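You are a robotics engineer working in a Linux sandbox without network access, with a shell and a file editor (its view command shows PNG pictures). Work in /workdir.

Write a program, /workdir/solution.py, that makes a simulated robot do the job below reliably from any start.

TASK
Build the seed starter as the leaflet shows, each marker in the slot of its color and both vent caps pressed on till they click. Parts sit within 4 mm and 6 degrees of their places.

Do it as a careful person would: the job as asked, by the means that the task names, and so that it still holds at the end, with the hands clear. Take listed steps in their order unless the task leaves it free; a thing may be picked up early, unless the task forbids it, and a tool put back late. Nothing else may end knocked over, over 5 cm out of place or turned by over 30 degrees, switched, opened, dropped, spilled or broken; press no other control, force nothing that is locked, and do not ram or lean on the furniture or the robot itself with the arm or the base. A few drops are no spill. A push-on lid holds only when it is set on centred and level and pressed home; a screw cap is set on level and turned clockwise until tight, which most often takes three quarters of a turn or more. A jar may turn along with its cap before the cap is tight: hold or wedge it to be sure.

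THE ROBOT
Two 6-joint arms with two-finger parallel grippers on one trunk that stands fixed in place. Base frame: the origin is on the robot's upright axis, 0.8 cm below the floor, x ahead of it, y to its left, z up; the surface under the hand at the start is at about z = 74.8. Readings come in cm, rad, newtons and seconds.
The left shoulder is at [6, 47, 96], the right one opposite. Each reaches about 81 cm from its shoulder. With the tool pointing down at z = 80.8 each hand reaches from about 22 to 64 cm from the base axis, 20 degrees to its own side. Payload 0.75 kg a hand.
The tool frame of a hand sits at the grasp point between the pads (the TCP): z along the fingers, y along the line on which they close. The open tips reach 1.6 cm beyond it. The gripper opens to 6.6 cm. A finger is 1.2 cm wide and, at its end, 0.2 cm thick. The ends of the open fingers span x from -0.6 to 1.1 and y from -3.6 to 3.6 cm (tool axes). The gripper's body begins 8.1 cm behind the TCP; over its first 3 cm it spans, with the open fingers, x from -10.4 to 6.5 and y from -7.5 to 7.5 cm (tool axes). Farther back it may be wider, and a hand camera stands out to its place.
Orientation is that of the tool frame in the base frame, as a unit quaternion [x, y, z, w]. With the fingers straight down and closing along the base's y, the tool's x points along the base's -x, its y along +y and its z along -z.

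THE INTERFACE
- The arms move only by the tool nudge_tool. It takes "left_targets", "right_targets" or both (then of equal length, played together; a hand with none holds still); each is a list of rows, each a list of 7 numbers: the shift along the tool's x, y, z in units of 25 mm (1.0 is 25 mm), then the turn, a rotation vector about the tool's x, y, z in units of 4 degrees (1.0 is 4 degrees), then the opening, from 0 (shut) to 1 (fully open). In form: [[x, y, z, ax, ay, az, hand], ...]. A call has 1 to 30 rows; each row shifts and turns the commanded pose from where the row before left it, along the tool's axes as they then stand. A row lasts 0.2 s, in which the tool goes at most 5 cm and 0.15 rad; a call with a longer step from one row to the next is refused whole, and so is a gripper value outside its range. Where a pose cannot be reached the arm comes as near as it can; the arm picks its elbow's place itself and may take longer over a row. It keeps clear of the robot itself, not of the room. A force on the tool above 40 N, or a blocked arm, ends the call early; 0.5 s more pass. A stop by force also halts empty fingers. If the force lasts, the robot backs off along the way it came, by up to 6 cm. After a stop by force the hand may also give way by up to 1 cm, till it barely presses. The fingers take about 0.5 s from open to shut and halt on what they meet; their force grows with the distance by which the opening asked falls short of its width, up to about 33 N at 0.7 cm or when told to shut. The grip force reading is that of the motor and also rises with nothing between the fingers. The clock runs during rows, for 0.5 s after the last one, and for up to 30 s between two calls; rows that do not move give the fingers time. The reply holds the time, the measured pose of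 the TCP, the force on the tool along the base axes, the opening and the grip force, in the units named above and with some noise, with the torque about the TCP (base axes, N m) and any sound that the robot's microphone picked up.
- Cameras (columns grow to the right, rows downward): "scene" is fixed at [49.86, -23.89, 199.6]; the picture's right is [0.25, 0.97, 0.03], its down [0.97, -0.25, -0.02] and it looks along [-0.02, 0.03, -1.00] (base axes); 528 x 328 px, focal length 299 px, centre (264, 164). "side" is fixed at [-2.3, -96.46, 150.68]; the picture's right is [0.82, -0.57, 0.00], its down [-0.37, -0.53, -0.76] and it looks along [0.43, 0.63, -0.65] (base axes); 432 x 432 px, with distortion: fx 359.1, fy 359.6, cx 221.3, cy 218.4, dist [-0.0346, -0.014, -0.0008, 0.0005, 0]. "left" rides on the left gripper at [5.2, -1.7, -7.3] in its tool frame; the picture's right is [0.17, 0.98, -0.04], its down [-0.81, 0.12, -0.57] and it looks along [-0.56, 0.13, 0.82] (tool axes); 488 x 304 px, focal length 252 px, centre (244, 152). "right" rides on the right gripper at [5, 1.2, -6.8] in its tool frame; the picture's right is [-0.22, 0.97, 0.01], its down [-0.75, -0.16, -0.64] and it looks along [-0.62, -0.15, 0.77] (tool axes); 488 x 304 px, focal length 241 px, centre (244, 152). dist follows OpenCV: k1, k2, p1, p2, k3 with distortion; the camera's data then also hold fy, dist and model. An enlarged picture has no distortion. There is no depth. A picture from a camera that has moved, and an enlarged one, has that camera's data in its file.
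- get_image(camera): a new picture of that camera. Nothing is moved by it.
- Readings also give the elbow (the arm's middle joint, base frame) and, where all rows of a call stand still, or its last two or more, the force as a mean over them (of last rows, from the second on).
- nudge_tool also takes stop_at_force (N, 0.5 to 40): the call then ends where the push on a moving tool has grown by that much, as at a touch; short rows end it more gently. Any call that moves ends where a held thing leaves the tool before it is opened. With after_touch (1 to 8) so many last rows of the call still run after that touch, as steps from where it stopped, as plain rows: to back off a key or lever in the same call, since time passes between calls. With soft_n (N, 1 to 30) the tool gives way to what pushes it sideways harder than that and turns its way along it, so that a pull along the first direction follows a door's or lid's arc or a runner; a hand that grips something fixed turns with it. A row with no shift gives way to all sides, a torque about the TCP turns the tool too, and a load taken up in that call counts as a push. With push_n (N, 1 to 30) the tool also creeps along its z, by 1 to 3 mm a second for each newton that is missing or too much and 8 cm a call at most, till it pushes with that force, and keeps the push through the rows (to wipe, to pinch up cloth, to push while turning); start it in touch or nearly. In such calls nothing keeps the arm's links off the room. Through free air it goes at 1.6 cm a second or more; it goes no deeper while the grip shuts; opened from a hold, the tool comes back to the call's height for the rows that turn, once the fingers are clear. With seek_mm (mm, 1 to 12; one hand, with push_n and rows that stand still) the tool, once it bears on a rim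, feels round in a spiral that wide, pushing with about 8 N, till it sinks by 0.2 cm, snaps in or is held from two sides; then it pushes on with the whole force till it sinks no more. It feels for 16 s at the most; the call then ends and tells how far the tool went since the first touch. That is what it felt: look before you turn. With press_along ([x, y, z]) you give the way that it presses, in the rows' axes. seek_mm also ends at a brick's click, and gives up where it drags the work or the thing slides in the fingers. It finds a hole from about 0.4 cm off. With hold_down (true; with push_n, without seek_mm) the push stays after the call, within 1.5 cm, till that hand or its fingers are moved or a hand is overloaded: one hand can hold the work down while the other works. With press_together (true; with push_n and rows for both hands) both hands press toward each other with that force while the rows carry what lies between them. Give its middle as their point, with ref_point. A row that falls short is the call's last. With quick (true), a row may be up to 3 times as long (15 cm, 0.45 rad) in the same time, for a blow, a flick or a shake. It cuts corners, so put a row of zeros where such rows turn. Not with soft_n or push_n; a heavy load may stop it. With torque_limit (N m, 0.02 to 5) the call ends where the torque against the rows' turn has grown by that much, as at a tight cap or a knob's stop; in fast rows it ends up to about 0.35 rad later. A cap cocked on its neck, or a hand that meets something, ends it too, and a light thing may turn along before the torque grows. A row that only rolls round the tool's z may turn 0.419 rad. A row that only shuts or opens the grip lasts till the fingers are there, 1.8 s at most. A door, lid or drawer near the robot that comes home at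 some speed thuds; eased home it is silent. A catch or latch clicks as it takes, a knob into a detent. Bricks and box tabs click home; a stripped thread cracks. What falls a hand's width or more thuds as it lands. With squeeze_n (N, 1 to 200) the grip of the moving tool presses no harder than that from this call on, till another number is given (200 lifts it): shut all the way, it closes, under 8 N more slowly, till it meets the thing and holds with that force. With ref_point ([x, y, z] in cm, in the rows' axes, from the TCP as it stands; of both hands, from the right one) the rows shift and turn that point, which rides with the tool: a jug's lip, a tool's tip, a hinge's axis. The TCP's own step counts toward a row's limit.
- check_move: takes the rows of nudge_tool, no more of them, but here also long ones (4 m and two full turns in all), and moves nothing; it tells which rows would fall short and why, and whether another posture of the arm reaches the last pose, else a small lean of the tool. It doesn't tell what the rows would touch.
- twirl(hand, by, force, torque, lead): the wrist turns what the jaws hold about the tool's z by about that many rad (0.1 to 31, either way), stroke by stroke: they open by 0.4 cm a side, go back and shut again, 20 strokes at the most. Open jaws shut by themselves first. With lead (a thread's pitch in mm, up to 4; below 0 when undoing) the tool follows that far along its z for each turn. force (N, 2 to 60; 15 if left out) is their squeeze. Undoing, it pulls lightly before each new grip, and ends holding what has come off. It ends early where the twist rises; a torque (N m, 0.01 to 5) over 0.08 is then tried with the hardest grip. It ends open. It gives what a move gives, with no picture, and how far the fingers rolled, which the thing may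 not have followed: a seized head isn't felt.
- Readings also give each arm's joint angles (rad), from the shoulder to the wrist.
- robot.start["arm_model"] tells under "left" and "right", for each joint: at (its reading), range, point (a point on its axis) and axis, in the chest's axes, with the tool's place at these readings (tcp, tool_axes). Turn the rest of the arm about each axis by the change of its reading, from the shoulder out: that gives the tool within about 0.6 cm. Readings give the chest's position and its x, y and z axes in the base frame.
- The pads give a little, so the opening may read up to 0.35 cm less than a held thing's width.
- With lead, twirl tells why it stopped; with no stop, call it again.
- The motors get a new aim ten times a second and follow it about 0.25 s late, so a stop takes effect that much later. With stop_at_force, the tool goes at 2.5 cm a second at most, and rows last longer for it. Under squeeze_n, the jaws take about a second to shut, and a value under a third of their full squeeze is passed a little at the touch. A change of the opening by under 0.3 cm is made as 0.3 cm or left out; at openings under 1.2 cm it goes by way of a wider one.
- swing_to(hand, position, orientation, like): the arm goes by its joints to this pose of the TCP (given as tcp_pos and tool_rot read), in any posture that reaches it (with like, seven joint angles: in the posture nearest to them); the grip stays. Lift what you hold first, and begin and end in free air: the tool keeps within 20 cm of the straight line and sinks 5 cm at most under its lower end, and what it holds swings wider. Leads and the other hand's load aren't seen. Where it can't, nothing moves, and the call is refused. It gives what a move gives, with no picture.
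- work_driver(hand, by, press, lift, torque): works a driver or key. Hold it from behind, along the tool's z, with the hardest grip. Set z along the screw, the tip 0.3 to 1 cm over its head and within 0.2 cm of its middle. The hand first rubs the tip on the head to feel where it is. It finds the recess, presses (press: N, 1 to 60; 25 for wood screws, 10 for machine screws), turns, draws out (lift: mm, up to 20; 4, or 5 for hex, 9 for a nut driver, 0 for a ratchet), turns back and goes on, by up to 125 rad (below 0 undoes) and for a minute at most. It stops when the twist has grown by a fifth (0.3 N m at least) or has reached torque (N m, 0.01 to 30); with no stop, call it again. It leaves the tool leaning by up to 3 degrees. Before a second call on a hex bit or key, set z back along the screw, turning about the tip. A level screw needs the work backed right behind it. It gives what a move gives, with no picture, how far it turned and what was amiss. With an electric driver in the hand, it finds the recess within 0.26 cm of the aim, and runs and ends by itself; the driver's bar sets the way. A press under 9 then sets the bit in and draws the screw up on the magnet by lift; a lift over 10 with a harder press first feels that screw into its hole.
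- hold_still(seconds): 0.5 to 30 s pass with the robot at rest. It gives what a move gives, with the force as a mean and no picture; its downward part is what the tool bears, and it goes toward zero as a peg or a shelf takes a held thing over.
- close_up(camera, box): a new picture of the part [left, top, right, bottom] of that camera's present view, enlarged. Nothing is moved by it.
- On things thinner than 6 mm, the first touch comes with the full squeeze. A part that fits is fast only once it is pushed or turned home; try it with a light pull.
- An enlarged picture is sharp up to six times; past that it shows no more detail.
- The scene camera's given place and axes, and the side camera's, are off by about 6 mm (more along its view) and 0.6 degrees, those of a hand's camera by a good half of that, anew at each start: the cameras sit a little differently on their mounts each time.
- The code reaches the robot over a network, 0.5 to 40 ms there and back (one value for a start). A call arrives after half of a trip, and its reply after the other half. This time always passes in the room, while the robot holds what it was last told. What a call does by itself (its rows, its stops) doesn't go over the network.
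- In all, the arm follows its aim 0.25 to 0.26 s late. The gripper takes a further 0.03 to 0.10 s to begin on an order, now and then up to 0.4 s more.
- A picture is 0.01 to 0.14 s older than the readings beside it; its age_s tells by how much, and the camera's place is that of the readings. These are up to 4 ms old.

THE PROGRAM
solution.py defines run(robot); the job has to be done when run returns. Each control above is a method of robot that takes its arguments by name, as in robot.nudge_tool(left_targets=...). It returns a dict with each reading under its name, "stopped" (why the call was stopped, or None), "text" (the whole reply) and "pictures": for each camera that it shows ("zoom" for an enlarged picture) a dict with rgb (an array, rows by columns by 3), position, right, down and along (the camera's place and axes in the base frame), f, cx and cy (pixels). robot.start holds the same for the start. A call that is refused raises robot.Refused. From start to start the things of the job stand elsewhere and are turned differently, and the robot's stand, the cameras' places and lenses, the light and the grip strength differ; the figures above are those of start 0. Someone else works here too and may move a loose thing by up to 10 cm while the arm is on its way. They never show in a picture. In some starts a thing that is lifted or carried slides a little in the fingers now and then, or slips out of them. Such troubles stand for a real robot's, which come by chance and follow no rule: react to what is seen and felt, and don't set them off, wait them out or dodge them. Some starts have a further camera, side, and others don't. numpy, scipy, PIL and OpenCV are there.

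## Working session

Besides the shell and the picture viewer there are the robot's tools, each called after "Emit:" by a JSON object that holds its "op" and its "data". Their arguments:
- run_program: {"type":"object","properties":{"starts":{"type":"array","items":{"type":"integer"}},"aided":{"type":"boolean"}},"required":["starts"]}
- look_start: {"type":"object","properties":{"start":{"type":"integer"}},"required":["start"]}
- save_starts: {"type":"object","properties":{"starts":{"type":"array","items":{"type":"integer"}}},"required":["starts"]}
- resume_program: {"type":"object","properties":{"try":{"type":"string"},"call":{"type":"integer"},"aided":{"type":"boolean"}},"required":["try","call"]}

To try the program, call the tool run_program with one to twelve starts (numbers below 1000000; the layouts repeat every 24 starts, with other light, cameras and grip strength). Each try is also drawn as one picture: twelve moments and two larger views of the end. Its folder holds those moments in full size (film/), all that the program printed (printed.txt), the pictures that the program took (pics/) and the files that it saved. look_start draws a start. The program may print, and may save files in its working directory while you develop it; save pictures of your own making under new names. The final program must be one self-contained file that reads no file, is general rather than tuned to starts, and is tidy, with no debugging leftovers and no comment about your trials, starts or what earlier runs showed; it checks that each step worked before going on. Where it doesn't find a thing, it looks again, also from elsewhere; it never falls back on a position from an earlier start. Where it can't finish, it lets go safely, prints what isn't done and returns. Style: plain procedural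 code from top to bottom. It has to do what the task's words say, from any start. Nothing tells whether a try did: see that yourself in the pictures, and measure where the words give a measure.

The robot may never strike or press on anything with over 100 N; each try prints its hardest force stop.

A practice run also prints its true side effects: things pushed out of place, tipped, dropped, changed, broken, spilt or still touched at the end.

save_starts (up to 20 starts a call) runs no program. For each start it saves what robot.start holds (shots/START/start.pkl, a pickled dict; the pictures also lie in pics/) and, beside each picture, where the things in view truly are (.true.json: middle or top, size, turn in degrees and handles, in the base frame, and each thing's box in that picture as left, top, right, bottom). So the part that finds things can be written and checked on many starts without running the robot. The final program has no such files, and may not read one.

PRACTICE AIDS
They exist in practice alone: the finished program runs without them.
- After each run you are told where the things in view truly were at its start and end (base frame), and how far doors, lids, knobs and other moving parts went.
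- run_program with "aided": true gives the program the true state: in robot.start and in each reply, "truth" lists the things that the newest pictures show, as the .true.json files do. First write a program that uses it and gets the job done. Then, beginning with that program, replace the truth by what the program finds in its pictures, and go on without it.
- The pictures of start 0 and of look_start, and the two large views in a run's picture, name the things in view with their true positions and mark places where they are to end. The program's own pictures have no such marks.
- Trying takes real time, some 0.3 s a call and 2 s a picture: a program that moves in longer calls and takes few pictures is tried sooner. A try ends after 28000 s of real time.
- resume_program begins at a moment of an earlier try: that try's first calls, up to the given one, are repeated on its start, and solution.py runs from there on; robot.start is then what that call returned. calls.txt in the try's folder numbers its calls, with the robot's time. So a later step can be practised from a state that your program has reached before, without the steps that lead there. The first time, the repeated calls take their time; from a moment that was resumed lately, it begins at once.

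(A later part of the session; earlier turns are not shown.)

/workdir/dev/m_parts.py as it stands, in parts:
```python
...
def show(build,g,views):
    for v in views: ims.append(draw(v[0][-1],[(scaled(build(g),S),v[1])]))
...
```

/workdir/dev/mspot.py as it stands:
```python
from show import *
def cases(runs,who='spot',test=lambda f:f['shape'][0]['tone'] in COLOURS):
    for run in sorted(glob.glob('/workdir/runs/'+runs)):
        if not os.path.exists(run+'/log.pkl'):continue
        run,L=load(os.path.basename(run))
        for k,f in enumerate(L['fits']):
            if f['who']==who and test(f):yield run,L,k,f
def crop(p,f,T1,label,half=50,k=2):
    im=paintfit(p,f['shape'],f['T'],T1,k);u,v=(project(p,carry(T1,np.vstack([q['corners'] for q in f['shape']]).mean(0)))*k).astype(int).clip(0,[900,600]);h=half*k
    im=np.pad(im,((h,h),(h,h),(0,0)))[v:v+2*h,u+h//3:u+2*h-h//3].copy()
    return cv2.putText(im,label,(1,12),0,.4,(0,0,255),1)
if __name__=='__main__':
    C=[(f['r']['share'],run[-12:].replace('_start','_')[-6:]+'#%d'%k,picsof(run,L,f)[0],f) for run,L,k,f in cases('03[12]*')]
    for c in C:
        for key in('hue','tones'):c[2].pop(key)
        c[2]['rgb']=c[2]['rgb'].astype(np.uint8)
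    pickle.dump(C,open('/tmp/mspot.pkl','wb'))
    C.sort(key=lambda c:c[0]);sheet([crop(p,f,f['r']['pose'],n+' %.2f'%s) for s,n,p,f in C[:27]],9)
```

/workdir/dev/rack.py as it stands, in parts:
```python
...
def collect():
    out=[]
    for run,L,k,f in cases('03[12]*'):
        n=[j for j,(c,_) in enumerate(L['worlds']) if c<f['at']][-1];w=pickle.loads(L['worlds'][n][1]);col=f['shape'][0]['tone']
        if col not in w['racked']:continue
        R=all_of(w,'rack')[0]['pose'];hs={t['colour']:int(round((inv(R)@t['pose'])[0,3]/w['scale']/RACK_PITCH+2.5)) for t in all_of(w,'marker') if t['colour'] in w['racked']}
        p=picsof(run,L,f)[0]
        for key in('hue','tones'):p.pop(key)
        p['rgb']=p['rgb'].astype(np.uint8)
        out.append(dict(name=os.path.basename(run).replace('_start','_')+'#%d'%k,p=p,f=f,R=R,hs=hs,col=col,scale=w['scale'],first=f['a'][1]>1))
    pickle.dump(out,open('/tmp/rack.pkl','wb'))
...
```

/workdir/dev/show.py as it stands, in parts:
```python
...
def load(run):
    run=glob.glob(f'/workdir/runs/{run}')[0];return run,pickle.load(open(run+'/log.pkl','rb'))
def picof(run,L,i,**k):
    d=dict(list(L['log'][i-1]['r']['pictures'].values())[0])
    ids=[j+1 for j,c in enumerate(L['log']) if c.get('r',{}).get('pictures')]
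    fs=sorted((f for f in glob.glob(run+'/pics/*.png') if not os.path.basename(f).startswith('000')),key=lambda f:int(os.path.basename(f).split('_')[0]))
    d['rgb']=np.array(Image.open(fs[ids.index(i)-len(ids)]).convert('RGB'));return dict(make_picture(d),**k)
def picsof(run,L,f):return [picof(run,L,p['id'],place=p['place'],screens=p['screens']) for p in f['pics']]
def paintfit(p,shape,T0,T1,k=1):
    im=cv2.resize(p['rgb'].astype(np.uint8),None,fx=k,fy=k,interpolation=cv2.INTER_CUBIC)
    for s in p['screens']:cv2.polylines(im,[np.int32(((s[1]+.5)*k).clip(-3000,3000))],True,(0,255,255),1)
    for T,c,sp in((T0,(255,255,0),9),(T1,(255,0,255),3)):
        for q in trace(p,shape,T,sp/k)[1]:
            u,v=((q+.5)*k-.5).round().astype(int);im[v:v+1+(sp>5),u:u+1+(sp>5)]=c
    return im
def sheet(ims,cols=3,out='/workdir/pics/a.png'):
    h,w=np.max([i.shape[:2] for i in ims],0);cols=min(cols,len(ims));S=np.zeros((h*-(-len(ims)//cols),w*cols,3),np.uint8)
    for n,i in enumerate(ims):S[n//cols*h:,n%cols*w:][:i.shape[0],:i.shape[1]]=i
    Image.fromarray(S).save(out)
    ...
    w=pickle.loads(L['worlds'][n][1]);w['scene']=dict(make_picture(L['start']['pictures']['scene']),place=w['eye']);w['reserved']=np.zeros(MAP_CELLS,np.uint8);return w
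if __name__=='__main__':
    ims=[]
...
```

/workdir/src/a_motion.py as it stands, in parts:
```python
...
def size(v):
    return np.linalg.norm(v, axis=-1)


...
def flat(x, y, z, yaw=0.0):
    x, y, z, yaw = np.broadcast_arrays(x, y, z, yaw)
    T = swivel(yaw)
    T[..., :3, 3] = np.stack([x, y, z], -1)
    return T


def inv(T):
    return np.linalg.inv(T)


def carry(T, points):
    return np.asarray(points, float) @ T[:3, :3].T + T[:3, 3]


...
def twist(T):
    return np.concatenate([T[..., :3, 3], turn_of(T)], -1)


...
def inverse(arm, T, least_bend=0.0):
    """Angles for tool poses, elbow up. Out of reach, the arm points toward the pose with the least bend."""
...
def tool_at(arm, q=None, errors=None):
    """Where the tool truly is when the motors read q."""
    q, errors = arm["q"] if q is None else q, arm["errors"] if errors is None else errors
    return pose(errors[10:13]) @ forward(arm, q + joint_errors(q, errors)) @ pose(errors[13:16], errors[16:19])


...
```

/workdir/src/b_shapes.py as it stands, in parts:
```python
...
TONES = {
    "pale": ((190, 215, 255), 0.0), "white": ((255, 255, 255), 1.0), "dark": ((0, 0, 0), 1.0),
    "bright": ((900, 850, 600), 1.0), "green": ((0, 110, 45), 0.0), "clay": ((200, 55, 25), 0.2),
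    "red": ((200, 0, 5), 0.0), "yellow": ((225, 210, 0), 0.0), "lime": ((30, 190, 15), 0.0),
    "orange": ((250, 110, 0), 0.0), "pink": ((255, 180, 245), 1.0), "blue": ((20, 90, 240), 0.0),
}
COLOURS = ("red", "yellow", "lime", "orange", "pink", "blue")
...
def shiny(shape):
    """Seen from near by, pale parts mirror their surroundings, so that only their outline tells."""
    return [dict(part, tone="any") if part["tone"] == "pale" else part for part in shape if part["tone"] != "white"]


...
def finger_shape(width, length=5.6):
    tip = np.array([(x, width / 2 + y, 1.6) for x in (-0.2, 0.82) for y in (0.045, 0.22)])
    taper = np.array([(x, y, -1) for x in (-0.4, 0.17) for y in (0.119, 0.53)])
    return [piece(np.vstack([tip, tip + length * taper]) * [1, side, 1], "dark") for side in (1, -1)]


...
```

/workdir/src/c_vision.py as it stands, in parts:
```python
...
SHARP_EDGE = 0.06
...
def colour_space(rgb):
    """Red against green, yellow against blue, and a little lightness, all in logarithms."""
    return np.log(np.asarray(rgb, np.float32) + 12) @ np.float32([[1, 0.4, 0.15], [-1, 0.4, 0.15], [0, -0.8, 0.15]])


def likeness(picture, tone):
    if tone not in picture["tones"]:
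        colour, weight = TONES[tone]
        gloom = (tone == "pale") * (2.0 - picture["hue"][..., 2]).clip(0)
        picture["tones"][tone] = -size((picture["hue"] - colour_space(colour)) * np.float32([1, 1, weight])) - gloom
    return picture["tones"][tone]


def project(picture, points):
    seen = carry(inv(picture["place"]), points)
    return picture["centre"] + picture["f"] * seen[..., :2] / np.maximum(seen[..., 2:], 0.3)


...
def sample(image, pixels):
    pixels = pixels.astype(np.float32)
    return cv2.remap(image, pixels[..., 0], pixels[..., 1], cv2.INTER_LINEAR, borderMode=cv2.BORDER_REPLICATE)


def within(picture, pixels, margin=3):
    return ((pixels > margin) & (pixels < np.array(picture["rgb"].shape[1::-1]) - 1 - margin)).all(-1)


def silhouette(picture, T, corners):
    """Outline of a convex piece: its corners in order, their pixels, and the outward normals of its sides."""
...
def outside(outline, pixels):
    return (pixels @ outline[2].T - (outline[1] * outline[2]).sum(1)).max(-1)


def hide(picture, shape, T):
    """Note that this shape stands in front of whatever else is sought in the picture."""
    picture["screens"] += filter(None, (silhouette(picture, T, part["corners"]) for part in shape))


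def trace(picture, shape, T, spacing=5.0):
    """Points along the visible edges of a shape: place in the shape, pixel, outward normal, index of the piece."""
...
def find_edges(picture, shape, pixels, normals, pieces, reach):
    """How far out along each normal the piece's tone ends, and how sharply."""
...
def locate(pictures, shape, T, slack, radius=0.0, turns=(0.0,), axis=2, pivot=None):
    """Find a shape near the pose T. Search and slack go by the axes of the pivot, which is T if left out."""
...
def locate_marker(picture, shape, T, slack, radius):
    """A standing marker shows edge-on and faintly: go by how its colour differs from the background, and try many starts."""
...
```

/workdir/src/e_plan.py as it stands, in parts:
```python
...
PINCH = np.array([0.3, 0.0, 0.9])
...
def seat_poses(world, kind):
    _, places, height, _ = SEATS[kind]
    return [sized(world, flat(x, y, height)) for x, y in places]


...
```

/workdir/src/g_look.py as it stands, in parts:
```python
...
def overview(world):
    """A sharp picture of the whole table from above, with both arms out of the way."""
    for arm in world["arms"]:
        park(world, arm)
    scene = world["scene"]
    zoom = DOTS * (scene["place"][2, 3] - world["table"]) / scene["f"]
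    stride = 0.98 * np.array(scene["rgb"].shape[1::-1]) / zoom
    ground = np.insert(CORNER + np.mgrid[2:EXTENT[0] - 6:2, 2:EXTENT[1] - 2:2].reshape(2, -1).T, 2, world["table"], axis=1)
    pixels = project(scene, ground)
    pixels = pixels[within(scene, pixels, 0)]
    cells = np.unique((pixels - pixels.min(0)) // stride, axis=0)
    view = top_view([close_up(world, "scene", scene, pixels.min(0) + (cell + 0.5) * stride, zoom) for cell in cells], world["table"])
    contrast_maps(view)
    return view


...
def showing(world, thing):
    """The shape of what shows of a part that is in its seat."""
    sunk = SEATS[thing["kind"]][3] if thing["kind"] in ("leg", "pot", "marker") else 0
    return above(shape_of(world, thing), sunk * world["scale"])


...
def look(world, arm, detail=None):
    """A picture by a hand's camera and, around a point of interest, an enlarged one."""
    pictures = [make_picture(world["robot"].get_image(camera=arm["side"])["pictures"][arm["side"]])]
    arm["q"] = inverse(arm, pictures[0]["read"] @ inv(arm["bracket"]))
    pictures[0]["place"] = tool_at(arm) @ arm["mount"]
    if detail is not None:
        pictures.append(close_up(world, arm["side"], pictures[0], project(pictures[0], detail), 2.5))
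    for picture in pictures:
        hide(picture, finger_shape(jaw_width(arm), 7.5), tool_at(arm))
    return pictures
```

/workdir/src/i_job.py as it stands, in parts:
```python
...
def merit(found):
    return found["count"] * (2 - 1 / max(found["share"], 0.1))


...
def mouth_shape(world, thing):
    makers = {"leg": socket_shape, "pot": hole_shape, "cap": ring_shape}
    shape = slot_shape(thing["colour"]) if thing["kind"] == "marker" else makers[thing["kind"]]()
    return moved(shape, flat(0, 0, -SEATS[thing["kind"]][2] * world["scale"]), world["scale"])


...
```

```bash
cd /workdir && grep -n "PICK\|TEXT heard\|SURVEY" runs/035_start60/trace.txt | awk -F: '{print $2,$3}' | awk '$1>=380 && $1<570' | cut -c1-120
```

```text
400 SURVEY 22 
400 PICK orange right [28. -17.] lean 0.50 w 0.29 to 3 
434 PICK red right [27. -25.] lean 0.38 w 0.29 to 0 
458 PICK pink right [26. -29.] lean 0.25 w 0.29 to 4 
495 PICK lime right [25. -33.] lean 0.13 w 0.29 to 2 
521 PICK blue right [28. -21.] lean 0.13 w 0.29 to 5 
551 PICK yellow right [29. -13.] lean 0.25 w 0.29 to 1 
553  PICK FAILED width 2.09 
566 SURVEY 22 rack(41,-6) yellow(39,-16) 
566 PICK yellow right [39. -16.] lean 0.13 w 0.29 to 1 
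568  PICK FAILED width 2.09 
```

```bash
cd /workdir && python3 dev/show.py 035_60 p402 p404 p408 p411 p436 p553 035_65 82 86 89; awk '$1>=400 && $1<=436' runs/035_start60/trace.txt | cut -c1-120
```

```text
400 SURVEY 22
400 PICK orange right [28. -17.] lean 0.50 w 0.29 to 3
407  picked width 0.19
409     fit#162 load 0.80 28 [0.22 0.04 -0.] [0.4 -2.6 -0.1]
412     fit#178 load 0.97 110 [0.06 0. -0.06] [0.1 -1.9 0.]
412     fit#194 spot_host 0.63 205 [0.13 -0.02 -0.11] [-0.1 -0. 0.2]
412     fit#195 seat_from_hand 0.88 89 [0. -0.01 -0.01] [-0. -0. 0.]
426    pecks 11 bite [-0.02 0.02 -0.55] [-7. -12. 1.]
427    down [0.29 0.08 0.24] [10. 15. -1.]
429     fit#196 load 0.84 76 [-0.19 0.01 -0.03] [-0. 2.1 -0.3]
429     fit#197 spot_host 0.56 206 [-0.11 -0.06 -0.1] [0.1 -0.1 0.3]
429     fit#198 seat_from_hand 0.96 69 [0.13 0. 0.01] [-0. -0. -0.2]
429     fit#199 seat_from_hand 0.12 4 [-0. -0. -0.] [0. -0. 0.]
429    seated [-0.07 0.06 0.19 0. 0.02 -0.01]
434     fit#200 confirm 1.00 23 [-0.11 0.05 -0.19] [0.4 -0.7 -0.5]
434     fit#201 confirm 1.00 23 [-0.11 0.05 -0.19] [0.4 -0.7 -0.5]
434     fit#202 confirm 1.00 23 [-0.14 0.01 -0.22] [4.1 -0.2 -0.3]
434     fit#203 confirm 0.82 18 [-0.17 0.19 -0.2] [-0. -1.1 1.8]
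434     fit#204 spot_host 0.76 142 [0.01 0.25 -0.19] [-0.2 0. 1.]
434    confirm 1.00 [0.12 0.19 -0.03] 0.01
434  place ok
434 PICK red right [27. -25.] lean 0.38 w 0.29 to 0Traceback (most recent call last):
  File "/workdir/dev/show.py", line 28, in <module>
    if a[0]=='p':new=[picof(run,L,int(a[1:]))['rgb'].astype(np.uint8)]
                      ~~~~~^^^^^^^^^^^^^^^^^^
  File "/workdir/dev/show.py", line 6, in picof
    d=dict(list(L['log'][i-1]['r']['pictures'].values())[0])
           ~~~~~~~~~~~~~~~~~~~~~~~~~~~~~~~~~~~~~~~~~~~~~^^^
IndexError: list index out of range
```

View /workdir/pics/a.png

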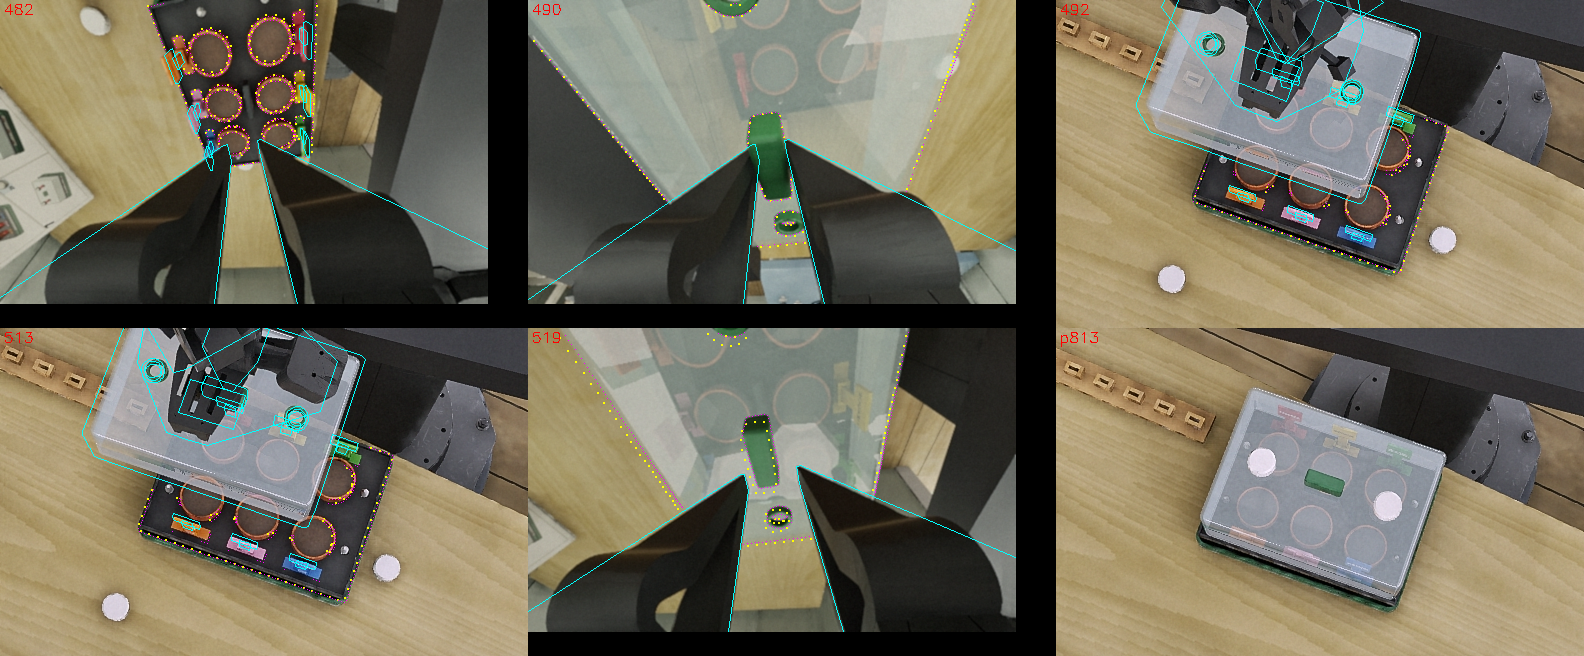

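```bash
cd /workdir && python3 - <<'E'
s=open('dev/show.py').read()
s=s.replace("def picof(run,L,i,**k):\n","def picof(run,L,i,**k):\n    while not L['log'][i-1].get('r',{}).get('pictures'):i+=1\n")
open('dev/show.py','w').write(s)
E
python3 dev/show.py 035_60 p402 p404 p408 p436 p523 p553 035_65 82 86 89
```

```text
(no output)
```

View /workdir/pics/a.png

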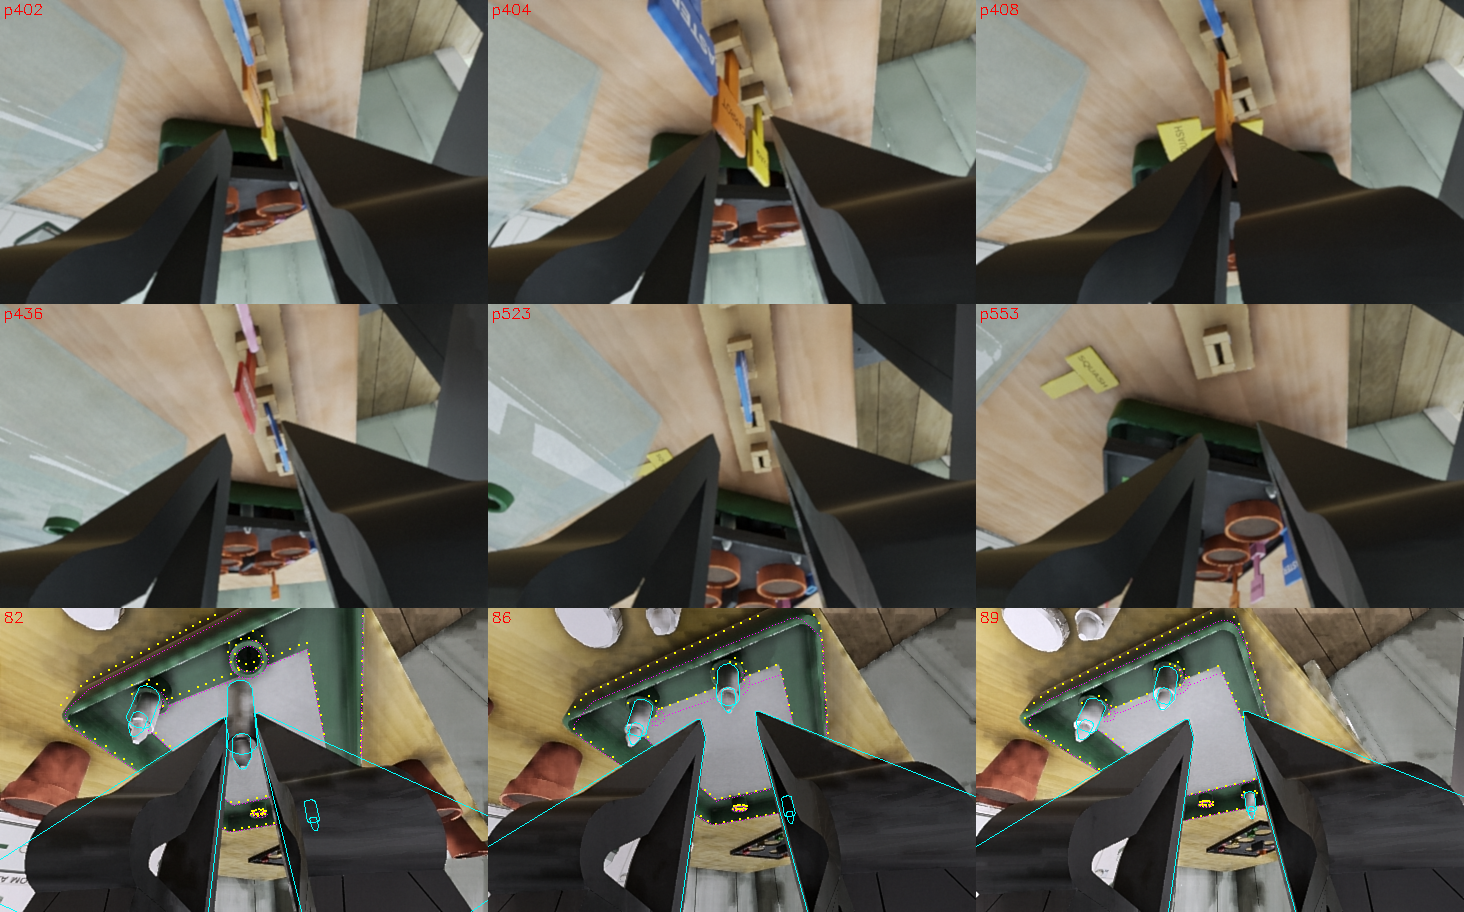

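```bash
cd /workdir && cat > dev/mp.py <<'E'
from show import *
def picks(pattern):
    for run in sorted(glob.glob('/workdir/runs/'+pattern)):
        if not os.path.exists(run+'/log.pkl'):continue
        run,L=load(os.path.basename(run))
        for l in open(run+'/trace.txt'):
            t=l.split()
            if len(t)>3 and t[1]=='PICK' and t[2] in COLOURS:
                c=int(t[0]);k=[k for k,(n,_) in enumerate(L['worlds']) if n==c][-1];w=pickle.loads(L['worlds'][k][1])
                arm=[a for a in w['arms'] if a['side']==t[3]][0];th=[x for x in w['things'] if x.get('colour')==t[2]][0]
                ids=[i for i in range(c+1,c+14) if i<=len(L['log']) and L['log'][i-1]['name']=='get_image'][:3]
                yield run,L,c,w,arm,th,ids
def handpic(run,L,arm,i):
    p=picof(run,L,i);arm['q']=inverse(arm,p['read']@inv(arm['bracket']));p['place']=tool_at(arm)@arm['mount']
    j=i-2
    while arm['side']+'_width' not in L['log'][j].get('r',{}):j-=1
    hide(p,finger_shape(max(.3,L['log'][j]['r'][arm['side']+'_width']),7.5),tool_at(arm));return p
if __name__=='__main__':
    ims=[]
    for a in sys.argv[1:]:
        name,col=a.split(':')
        for run,L,c,w,arm,th,ids in picks(name.replace('_','_start')):
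            if th['colour']!=col:continue
            T0=th['pose']
            for i,rad in zip(ids,(2,.5)):
                p=handpic(run,L,arm,i);T=th['pose'];r=locate_marker(p,showing(w,th),T,(rad,rad,.12,.06,.06,.08),rad);th['pose']=r['pose']
                print(a,i,'%.2f %.2f'%(r['share'],r['contrast']),twist(inv(T0)@r['pose']).round(2));ims.append(paintfit(p,showing(w,th),T,r['pose'],2)[:400,300:700])
            for i in range(ids[0],ids[2]):
                e=L['log'][i-1]
                if 'q' in e:print('  ',i,carry(inv(T0)@tool_at(arm,e['q']),PINCH).round(2),e['r'][arm['side']+'_force'],e['r'][arm['side']+'_width'])
            break
    sheet(ims,4)
E
python3 dev/mp.py 034_55:pink 035_60:orange
```

```text
034_55:pink 525 0.92 0.40 [ 2.55  0.2   0.   -0.08  0.01  0.01]
034_55:pink 527 0.55 0.25 [ 2.23 -0.37  0.04 -0.14 -0.02 -0.01]
   526 [2.15 0.88 6.39] [2.1, -0.7, 2.6] 2.08
   528 [2.13 0.11 4.6 ] [1.0, 0.6, 3.1] 2.08
   529 [2.17 0.13 4.57] [1.1, -0.7, 3.6] 0.17
   530 [2.1  0.6  7.06] [-0.9, 0.9, -4.7] 0.17
035_60:orange 402 0.71 0.37 [-0.06  0.39 -0.02 -0.04 -0.   -0.09]
035_60:orange 404 0.90 0.52 [-0.77  0.38  0.03  0.05  0.1  -0.07]
   403 [-0.93  0.64  5.89] [1.5, 0.9, 0.8] 2.13
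   405 [-0.5   0.53  4.22] [-4.6, -3.5, 0.6] 2.13
   406 [-0.33  0.28  4.44] [-1.5, 0.1, -3.5] 2.13
   407 [-0.31  0.19  4.46] [-0.7, -0.3, 0.8] 0.19
   408 [-0.39  0.07  7.  ] [0.4, 0.9, -3.4] 0.19
```

View /workdir/pics/a.png

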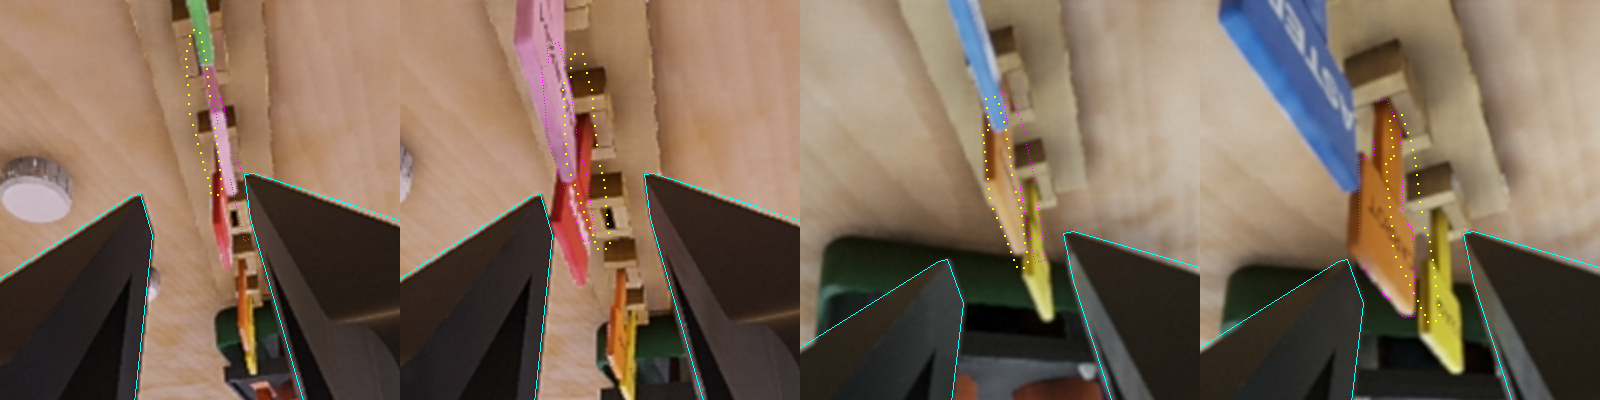

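```bash
cd /workdir && python3 - <<'E'
import sys;sys.path.insert(0,'dev')
from show import *
run,L=load('035_start60')
ims=[cv2.resize(picof(run,L,i)['rgb'].astype(np.uint8)[:220,100:400],None,fx=1.7,fy=1.7,interpolation=cv2.INTER_CUBIC) for i in(404,409,411)]
sheet(ims,3)
for i in range(403,411):print(i,L['log'][i-1]['name'],L['log'][i-1]['r'].get('clock'),len(L['log'][i-1]['kw'].get('right_targets',[])))
E
```

```text
403 nudge_tool 612.3 6
404 get_image None 0
405 nudge_tool 614.8 9
406 nudge_tool 615.9 3
407 nudge_tool 617.4 4
408 nudge_tool 619.4 7
409 get_image None 0
410 nudge_tool 623.8 19
```

View /workdir/pics/a.png

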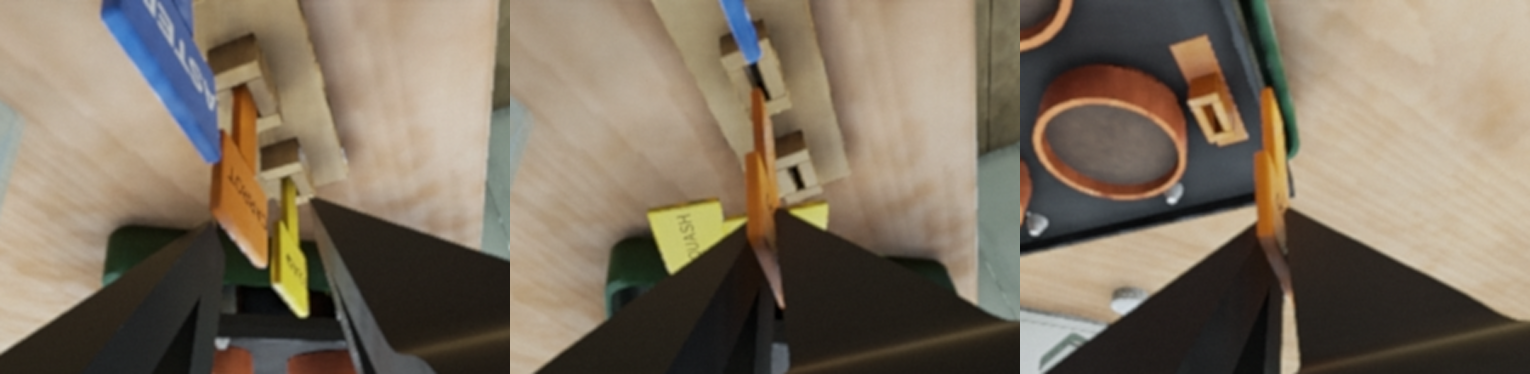

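```bash
cd /workdir && cat > dev/cs.py <<'E'
import glob,re,sys,numpy as np,collections
np.set_printoptions(precision=2,suppress=True,linewidth=200)
S=collections.defaultdict(list)
num=lambda s:[float(x) for x in re.findall(r'-?\d+\.?\d*',s)]
for f in sorted(glob.glob('/workdir/runs/'+sys.argv[1]+'/trace.txt')):
    kind=None;prev='';last=None;nm=f.split('/')[-2].replace('_start','_')
    for l in open(f):
        t=l.split()
        if len(t)<2:continue
        if t[1]=='PICK' and t[2]!='FAILED':kind=t[2] if t[2] in('leg','pot','cap','deck','dome','reservoir') else 'marker';conf=[];last=None;gape=None;loads=[]
        if t[1] in('down','felt'):last=num(l)[1:4]
        if t[1]=='confirm':conf.append(num(l)[1:])
        if t[1]=='seated' and kind=='marker':gape=num(prev.split('hand')[-1])[0] if 'hand' in prev else -1;S['gape '+('no' if 'False' in l else 'yes')].append((gape,nm+'@'+t[0]))
        if len(t)>3 and t[2] in('load','SLID') and kind=='marker':S['held'].append((float(t[3]),nm+'@'+t[0]))
        if t[1]=='place' and t[2]=='ok' and last:
            w=nm+'@'+t[0];S[kind+' side'].append((np.hypot(*last[:2]),w));S[kind+' gap'].append((last[2],w))
            if conf:c=conf[0] if kind=='cap' else conf[-1];S[kind+' cshare'].append((c[0],w));S[kind+' cxy'].append((np.hypot(c[1],c[2]),w));S[kind+' cz'].append((c[3],w));S[kind+' ctilt'].append((c[4],w))
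        prev=l
for k in sorted(S):
    v=np.sort([x[0] for x in S[k]]);print(k,len(v),v[:5],'%.2f'%np.median(v),v[-6:])
E
python3 dev/cs.py '03[1245]*'
```

```text
cap cshare 26 [0.55 0.55 0.56 0.6  0.63] 0.89 [0.97 0.97 1.   1.   1.   1.  ]
cap ctilt 26 [0.   0.01 0.01 0.01 0.01] 0.01 [0.02 0.03 0.03 0.03 0.04 0.04]
cap cxy 26 [0.01 0.03 0.03 0.04 0.04] 0.07 [0.13 0.14 0.19 0.2  0.22 0.36]
cap cz 26 [0.07 0.08 0.08 0.08 0.11] 0.19 [0.32 0.34 0.34 0.36 0.39 0.41]
cap gap 27 [-0.07 -0.06 -0.06 -0.    0.02] 0.10 [0.16 0.17 0.18 0.18 0.19 0.23]
cap side 27 [0.18 0.19 0.22 0.22 0.23] 0.28 [0.44 0.46 0.47 0.5  0.52 0.57]
deck cshare 21 [0.84 0.84 0.86 0.87 0.87] 0.90 [0.91 0.91 0.92 0.93 0.94 0.95]
deck ctilt 21 [0. 0. 0. 0. 0.] 0.00 [0.01 0.01 0.01 0.01 0.01 0.01]
deck cxy 21 [0.04 0.05 0.06 0.07 0.07] 0.10 [0.12 0.13 0.13 0.14 0.19 0.24]
deck cz 21 [-0.18 -0.18 -0.17 -0.16 -0.16] -0.10 [-0.07 -0.07 -0.06 -0.06 -0.04 -0.02]
deck gap 21 [-0.2  -0.2  -0.19 -0.18 -0.16] -0.11 [-0.03  0.02  0.03  0.1   0.14  0.21]
deck side 21 [0.03 0.05 0.06 0.06 0.06] 0.15 [0.28 0.31 0.33 0.33 0.35 0.37]
dome cshare 17 [0.75 0.82 0.85 0.86 0.86] 0.90 [0.92 0.93 0.94 0.94 0.95 0.95]
dome ctilt 17 [0. 0. 0. 0. 0.] 0.01 [0.01 0.01 0.01 0.01 0.01 0.05]
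dome cxy 17 [0.02 0.05 0.08 0.1  0.11] 0.21 [0.31 0.32 0.36 0.36 0.38 0.65]
dome cz 17 [-0.13 -0.11 -0.1  -0.1  -0.09] -0.03 [0.   0.01 0.02 0.06 0.13 0.24]
dome gap 17 [-0.23 -0.16 -0.11 -0.1  -0.08] -0.03 [-0.01  0.    0.08  0.12  0.2   0.21]
dome side 17 [0.19 0.3  0.41 0.42 0.43] 0.55 [0.7  0.89 0.9  0.99 1.12 1.13]
gape no 5 [-1.   -1.   -1.    0.77  0.77] -1.00 [-1.   -1.   -1.    0.77  0.77]
gape yes 122 [0. 0. 0. 0. 0.] 0.17 [0.45 0.45 0.48 0.5  0.52 0.53]
held 491 [0.35 0.43 0.45 0.45 0.46] 0.90 [1. 1. 1. 1. 1. 1.]
leg cshare 95 [0.46 0.48 0.48 0.48 0.5 ] 0.96 [1. 1. 1. 1. 1. 1.]
leg ctilt 95 [0. 0. 0. 0. 0.] 0.02 [0.06 0.06 0.07 0.07 0.08 0.08]
leg cxy 95 [0.01 0.01 0.02 0.03 0.03] 0.10 [0.22 0.23 0.23 0.23 0.23 0.29]
leg cz 95 [-0.44 -0.35 -0.34 -0.24 -0.21] 0.04 [0.27 0.28 0.29 0.3  0.32 0.34]
leg gap 95 [-0.23 -0.19 -0.18 -0.15 -0.14] -0.03 [0.27 0.28 0.3  0.34 0.34 0.38]
leg side 95 [0.02 0.02 0.03 0.03 0.03] 0.15 [0.53 0.56 0.59 0.65 0.7  0.8 ]
marker cshare 120 [0.48 0.56 0.6  0.62 0.65] 0.86 [1. 1. 1. 1. 1. 1.]
marker ctilt 120 [0.01 0.01 0.01 0.01 0.01] 0.05 [0.11 0.11 0.11 0.11 0.12 0.13]
marker cxy 120 [0.01 0.01 0.02 0.02 0.03] 0.12 [0.37 0.37 0.4  0.4  0.46 0.46]
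marker cz 120 [-0.44 -0.44 -0.4  -0.37 -0.35] -0.13 [0.11 0.13 0.13 0.14 0.15 0.27]
marker gap 120 [-0.33 -0.3  -0.27 -0.26 -0.26] -0.09 [0.12 0.14 0.18 0.19 0.24 0.34]
marker side 120 [0.03 0.04 0.04 0.05 0.05] 0.16 [0.29 0.29 0.3  0.3  0.3  0.36]
pot cshare 126 [0.46 0.65 0.66 0.7  0.71] 0.88 [0.99 0.99 0.99 0.99 1.   1.  ]
pot ctilt 126 [0.01 0.01 0.01 0.01 0.01] 0.03 [0.06 0.07 0.08 0.08 0.09 0.1 ]
pot cxy 126 [0.   0.02 0.04 0.05 0.05] 0.26 [0.47 0.47 0.48 0.48 0.49 0.49]
pot cz 126 [-0.16 -0.14 -0.1  -0.09 -0.09] 0.02 [0.27 0.27 0.32 0.36 0.43 0.43]
pot gap 126 [-0.21  0.14  0.33  0.37  0.42] 0.66 [0.86 0.88 0.9  0.9  0.94 1.  ]
pot side 126 [0.01 0.02 0.02 0.03 0.03] 0.16 [0.33 0.34 0.38 0.59 0.64 0.85]
```

```bash
cd /workdir && cat > dev/cw.py <<'E'
from mspot import *
C={'leg':[],'marker':[]}
for run in sorted(glob.glob('/workdir/runs/03[1245]*')):
    if not os.path.exists(run+'/log.pkl'):continue
    run,L=load(os.path.basename(run));kind=None;fs=[]
    for l in open(run+'/trace.txt'):
        t=l.split()
        if len(t)<3:continue
        if t[1]=='PICK' and t[2]!='FAILED':kind='marker' if t[2] in COLOURS else t[2]
        if t[1].startswith('fit#') and t[2]=='confirm':fs.append(int(t[1][4:]))
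        if t[1].startswith('fit#') and t[2]=='spot_host' and fs:
            k=max(fs,key=lambda k:merit(L['fits'][k]['r']));f=L['fits'][k];fs=[]
            if kind in C and f['r']['share']<.6:C[kind].append((f['r']['share'],crop(picsof(run,L,f)[0],f,f['r']['pose'],run.split('/')[-1].replace('_start','_')[1:]+'#%d %.2f'%(k,f['r']['share']))))
print({k:len(v) for k,v in C.items()})
sheet([c[1] for k in C for c in sorted(C[k],key=lambda c:c[0])[:18]],9)
E
python3 dev/cw.py
```

```text
{'leg': 4, 'marker': 4}
```

View /workdir/pics/a.png

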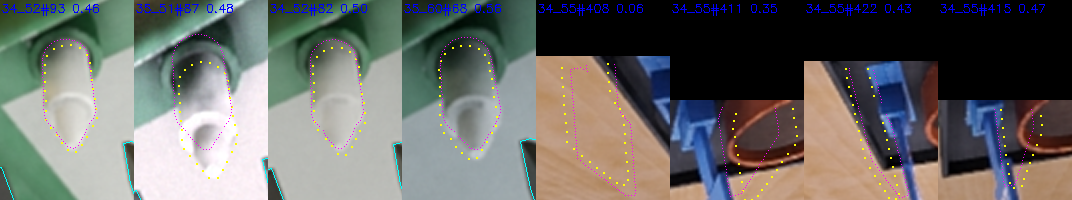

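```bash
cd /workdir && cat > dev/c2.py <<'E'
from mspot import *
import collections
R=collections.defaultdict(list)
for run in sorted(glob.glob('/workdir/runs/'+sys.argv[1])):
    if not os.path.exists(run+'/log.pkl'):continue
    run,L=load(os.path.basename(run));kind=None;nm=run.split('/')[-1].replace('_start','_')[1:];W={n:b for n,b in L['worlds']}
    lines=[l.split() for l in open(run+'/trace.txt')]
    for t in lines:
        if len(t)<3:continue
        if t[1]=='PICK' and t[2]!='FAILED':
            kind='marker' if t[2] in COLOURS else t[2];th={'kind':kind,'colour':t[2]};w=pickle.loads(W[int(t[0])]);num=None if t[-1]=='None' else int(t[-1]);neg=True
        if t[1].startswith('fit#') and t[2]=='spot_host' and kind in('leg','cap','marker') and num is not None:
            k=int(t[1][4:]);f=L['fits'][k];g=L['fits'][k-1]
            if g['at']!=f['at']:continue
            pos=len(g['pics'])==1
            if not(pos or neg):continue
            neg=False;p=picsof(run,L,f)[0];T=f['r']['pose']@seat_poses(w,kind)[num]
            if pos:p['screens']=list(g['pics'][0]['screens'])
            shape=shiny(showing(w,th));T0=[h for h in L['fits'][max(0,k-5):k] if h['at']==f['at']][0]['T'] if pos else T@flat(.1,.1,0)
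            slack=(.3,.3,.3,.04,.04,.04)
            r=max((locate([p],shape,T0,slack,rad) for rad in(0,.7)),key=merit)
            r2=locate_marker(p,shape,T0,slack,.5) if kind=='marker' else r
            mouth=mouth_shape(w,th);mouth=mouth[:1] if kind=='cap' else mouth[-1:]
            m=locate([p],mouth,T,(.1,.1,.04,.001,.001,.003));n=len(trace(p,mouth,m['pose'])[0])
            R[kind,pos].append((r['share'],r2['share'],r2['contrast'],m['share'] if n>7 else -1,nm+'#%d'%k))
pickle.dump(dict(R),open('/tmp/c2_%s.pkl'%sys.argv[2],'wb'))
E
(python3 dev/c2.py '03[14]*' a & python3 dev/c2.py '03[25]*' b; wait); python3 - <<'E'
import pickle,numpy as np
np.set_printoptions(precision=2,suppress=True,linewidth=200)
A,B=[pickle.load(open(f'/tmp/c2_{x}.pkl','rb')) for x in 'ab']
for k in sorted(A):
    v=A[k]+B[k];a=np.array([x[:4] for x in v]);print(k,len(v),'unseen',(a[:,3]<0).sum())
    for j,n in enumerate(['part','multi','contr','mouth']):
        if k[0]=='marker' or j in(0,3):print('   ',n,np.percentile(a[a[:,j]>=0,j],[0,2,5,25,50,75,95,98,100]))
    d=a[:,0]-np.where(a[:,3]<0,.5,a[:,3]);o=np.argsort(d if k[1] else -d)[:6];print('    worst',[(v[i][4],*a[i,[0,3]].round(2).tolist()) for i in o])
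E
```

```text
('cap', False) 33 unseen 0
    part [0.   0.   0.03 0.28 0.32 0.39 0.5  0.51 0.52]
    mouth [0.7  0.82 0.9  1.   1.   1.   1.   1.   1.  ]
    worst [('31_11#514', 0.42, 0.7), ('34_53#544', 0.52, 0.89), ('34_57#501', 0.48, 0.96), ('34_55#670', 0.5, 1.0), ('35_63#470', 0.5, 1.0), ('32_18#557', 0.46, 1.0)]
('cap', True) 64 unseen 0
    part [0.03 0.04 0.16 0.56 0.81 0.94 1.   1.   1.  ]
    mouth [0.   0.   0.   0.   0.   0.   0.   0.   0.04]
    worst [('35_51#519', 0.03, 0.04), ('34_67#491', 0.03, 0.0), ('35_51#513', 0.07, 0.0), ('34_67#500', 0.14, 0.0), ('35_51#502', 0.23, 0.0), ('34_67#494', 0.23, 0.0)]
('leg', False) 96 unseen 0
    part [0.33 0.39 0.43 0.56 0.63 0.73 0.81 0.85 0.92]
    mouth [0.53 0.63 0.68 0.83 0.88 0.94 1.   1.   1.  ]
    worst [('35_51#95', 0.64, 0.53), ('34_52#113', 0.75, 0.67), ('31_18#44', 0.78, 0.73), ('35_60#55', 0.82, 0.79), ('32_5#90', 0.71, 0.71), ('31_19#91', 0.65, 0.67)]
('leg', True) 98 unseen 0
    part [0.46 0.48 0.52 0.72 0.96 1.   1.   1.   1.  ]
    mouth [0.   0.   0.   0.15 0.31 0.44 0.63 0.67 0.75]
    worst [('32_11#81', 0.59, 0.69), ('35_65#75', 0.7, 0.75), ('35_51#88', 0.48, 0.47), ('35_60#70', 0.56, 0.44), ('34_67#65', 0.72, 0.57), ('35_60#59', 0.6, 0.44)]
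('marker', False) 128 unseen 1
    part [0.   0.   0.   0.27 0.35 0.43 0.53 0.57 0.64]
    multi [0.   0.   0.   0.3  0.39 0.5  0.66 0.81 0.92]
    contr [0.   0.   0.   0.14 0.2  0.27 0.36 0.39 0.5 ]
    mouth [0.  0.  0.  0.5 0.8 1.  1.  1.  1. ]
    worst [('32_18#348', 0.44, 0.0), ('34_52#539', 0.38, 0.1), ('31_6#392', 0.26, 0.0), ('32_5#237', 0.46, 0.2), ('32_5#282', 0.6, 0.4), ('31_3#268', 0.32, 0.2)]
('marker', True) 129 unseen 10
    part [0.15 0.42 0.6  0.74 0.79 0.88 0.97 1.   1.  ]
    multi [0.04 0.45 0.53 0.74 0.86 0.93 1.   1.   1.  ]
    contr [0.02 0.14 0.18 0.45 0.56 0.63 0.73 0.76 0.88]
    mouth [0.   0.   0.   0.1  0.2  0.4  0.6  0.66 0.8 ]
    worst [('34_55#409', 0.15, -1.0), ('34_55#424', 0.24, -1.0), ('34_55#414', 0.35, -1.0), ('34_55#419', 0.47, -1.0), ('31_3#233', 0.71, 0.7), ('34_52#463', 0.83, 0.8)]
```

```bash
cd /workdir && python3 - <<'E'
s=open('dev/c2.py').read()
a=s.index("            slack=(.3");b=s.index("pickle.dump")
s=s[:a]+"""            for key in('hue','tones'):p.pop(key)
            p['rgb']=p['rgb'].astype(np.uint8);R[kind,pos].append(dict(p=p,T=T,T0=T0,th=th,w={'scale':w['scale']},name=nm+'#%d'%k))
"""+s[b:]
open('dev/c2.py','w').write(s)
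E
python3 dev/c2.py '03[1245]*' all; cat > dev/c3.py <<'E'
from mspot import *
R=pickle.load(open('/tmp/c2_all.pkl','rb'))
def full(p):
    rgb=np.float32(p['rgb']);hue=colour_space(cv2.GaussianBlur(rgb,(0,0),.7));return dict(p,rgb=rgb,hue=hue,tones={'any':hue},screens=list(p['screens']))
def gape(w,p,th,T):
    mouth=mouth_shape(w,th)
    T=locate([p],mouth,T,(.1,.1,.04,.001,.001,.003))['pose']
    _,px,n,pc=trace(p,mouth,T,2)
    if len(px)<5:return -1
    ins=np.any([outside(silhouette(p,T,q['corners']),px)<-2 for q in showing(w,th)],0)
    if ins.sum()<3:return -1
    g,f=find_edges(p,mouth,px,n,pc,2)
    return ((f>SHARP_EDGE)&(abs(g)<1.5))[ins].mean()
if __name__=='__main__':
  for k in sorted(R):
    a=np.array([gape(c['w'],full(c['p']),c['th'],c['T']) for c in R[k]]);print(k,(a<0).sum(),np.percentile(a[a>=0],[0,2,5,25,50,75,95,98,100]).round(2),[R[k][i]['name'] for i in np.argsort(-a if k[1] else a+9*(a<0))[:4]])
E
python3 dev/c3.py
```

```text
('cap', False) 0 [0.62 0.74 0.86 0.98 1.   1.   1.   1.   1.  ] ['31_11#514', '34_62#491', '31_6#480', '31_6#466']
('cap', True) 0 [0.   0.   0.   0.   0.   0.   0.   0.02 0.06] ['35_51#519', '35_51#513', '31_16#576', '31_16#579']
('leg', False) 3 [0.   0.24 0.33 0.46 0.65 1.   1.   1.   1.  ] ['32_5#79', '35_60#55', '31_3#84', '35_68#89']
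('leg', True) 0 [0.   0.   0.   0.   0.   0.05 0.31 0.38 0.5 ] ['35_65#89', '32_11#81', '31_6#91', '31_18#59']
('marker', False) 22 [0.   0.   0.04 0.53 0.88 1.   1.   1.   1.  ] ['32_5#1067', '32_5#282', '32_5#237', '32_5#871']
('marker', True) 8 [0.   0.   0.   0.07 0.17 0.29 0.57 0.66 0.71] ['31_19#477', '34_62#470', '35_61#291', '32_4#610']
```

```bash
cd /workdir && cat > dev/c4.py <<'E'
from c3 import *
def gape(w,p,th,T):
    mouth=mouth_shape(w,th)
    T=locate([p],mouth,T,(.1,.1,.04,.001,.001,.003))['pose'];mouth=[q for q in mouth if q['tone'] in('dark','green')]
    _,px,n,pc=trace(p,mouth,T,2)
    if len(px)<5:return -1
    ins=np.any([outside(silhouette(p,T,q['corners']),px)<-2 for q in showing(w,th)],0)
    if ins.sum()<3:return -1
    g,f=find_edges(p,mouth,px,n,pc,2)
    return ((f>SHARP_EDGE)&(abs(g)<1.5))[ins].mean()
for k in [('leg',False),('leg',True)]:
    a=np.array([gape(c['w'],full(c['p']),c['th'],c['T']) for c in R[k]]);print(k,(a<0).sum(),np.percentile(a[a>=0],[0,2,5,25,50,75,95,98,100]).round(2))
for col in COLOURS:
  for pos in(0,1):
    o=[]
    for c in R['marker',bool(pos)]:
        if c['th']['colour']!=col or pos and c['name'].startswith('34_55#4') and col=='pink':continue
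        p=full(c['p']);sh=showing(c['w'],c['th']);r=max((locate([p],sh,c['T0'],(.3,.3,.3,.04,.04,.04),rad) for rad in(0,.7)),key=merit)
        g=np.array([(x,0,z) for x in np.linspace(-1.2,1.2,7) for z in np.linspace(3.7,5.3,5)])*c['w']['scale'];px=project(p,carry(r['pose'],g))
        ok=np.all([within(p,px)]+[outside(s,px)>2 for s in p['screens']],0)
        if ok.sum()>8:o.append(np.r_[np.median(sample(p['hue'],px[ok][None])[0],0),np.median(sample(likeness(p,col),px[ok][None]))])
    o=np.array(o);print(col,pos,len(o),colour_space(TONES[col][0]).round(1),np.percentile(o[:,3],[0,10,50,90,100]).round(2),np.degrees(np.percentile(np.arctan2(o[:,0],o[:,1])%(2*np.pi if col=='blue' else 1e9) if col=='blue' else np.arctan2(o[:,0],o[:,1]),[0,50,100])).round(),np.percentile(size(o[:,:2]),[0,50,100]).round(2))
E
python3 dev/c4.py
```

```text
('leg', False) 3 [0.   0.07 0.32 0.75 0.92 1.   1.   1.   1.  ]
('leg', True) 0 [0.   0.   0.   0.   0.   0.09 0.59 0.7  0.78]
red 0 20 [2.9 0.9 1.6] [-3.13 -3.08 -2.92 -2.51 -2.18] [-155.   58.  115.] [0.03 0.13 0.83]
red 1 21 [2.9 0.9 1.6] [-2.41 -2.36 -2.05 -1.92 -1.92] [60. 69. 75.] [0.59 0.96 1.09]
yellow 0 19 [0.1 2.4 2. ] [-2.47 -2.42 -2.31 -1.79 -1.64] [-147.   19.  132.] [0.01 0.15 0.72]
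yellow 1 19 [0.1 2.4 2. ] [-1.94 -1.77 -1.35 -1.18 -1.1 ] [-3.  6. 12.] [0.42 1.01 1.26]
lime 0 22 [-1.6  1.   1.9] [-1.93 -1.92 -1.8  -1.45 -1.38] [-158.  -66.  159.] [0.01 0.09 0.47]
lime 1 21 [-1.6  1.   1.9] [-1.54 -1.49 -1.38 -1.3  -1.17] [-70. -49. -38.] [0.33 0.47 0.7 ]
orange 0 20 [0.8 2.2 1.9] [-2.47 -2.38 -2.25 -2.18 -1.84] [-162.   68.  180.] [0.04 0.1  0.47]
orange 1 20 [0.8 2.2 1.9] [-1.75 -1.64 -1.34 -1.16 -0.95] [ 9. 21. 31.] [0.54 0.97 1.34]
pink 0 19 [ 0.3 -0.1  2.5] [-0.86 -0.66 -0.53 -0.24 -0.21] [-166.   47.  128.] [0.03 0.14 0.63]
pink 1 21 [ 0.3 -0.1  2.5] [-0.27 -0.27 -0.22 -0.19 -0.14] [ 80.  91. 124.] [0.07 0.16 0.34]
blue 0 25 [-1.2 -1.2  2. ] [-2.06 -2.   -1.64 -1.55 -1.  ] [ 24. 182. 279.] [0.03 0.09 0.66]
blue 1 23 [-1.2 -1.2  2. ] [-1.36 -1.29 -1.12 -1.   -0.88] [206. 230. 236.] [0.3  0.55 0.8 ]
```

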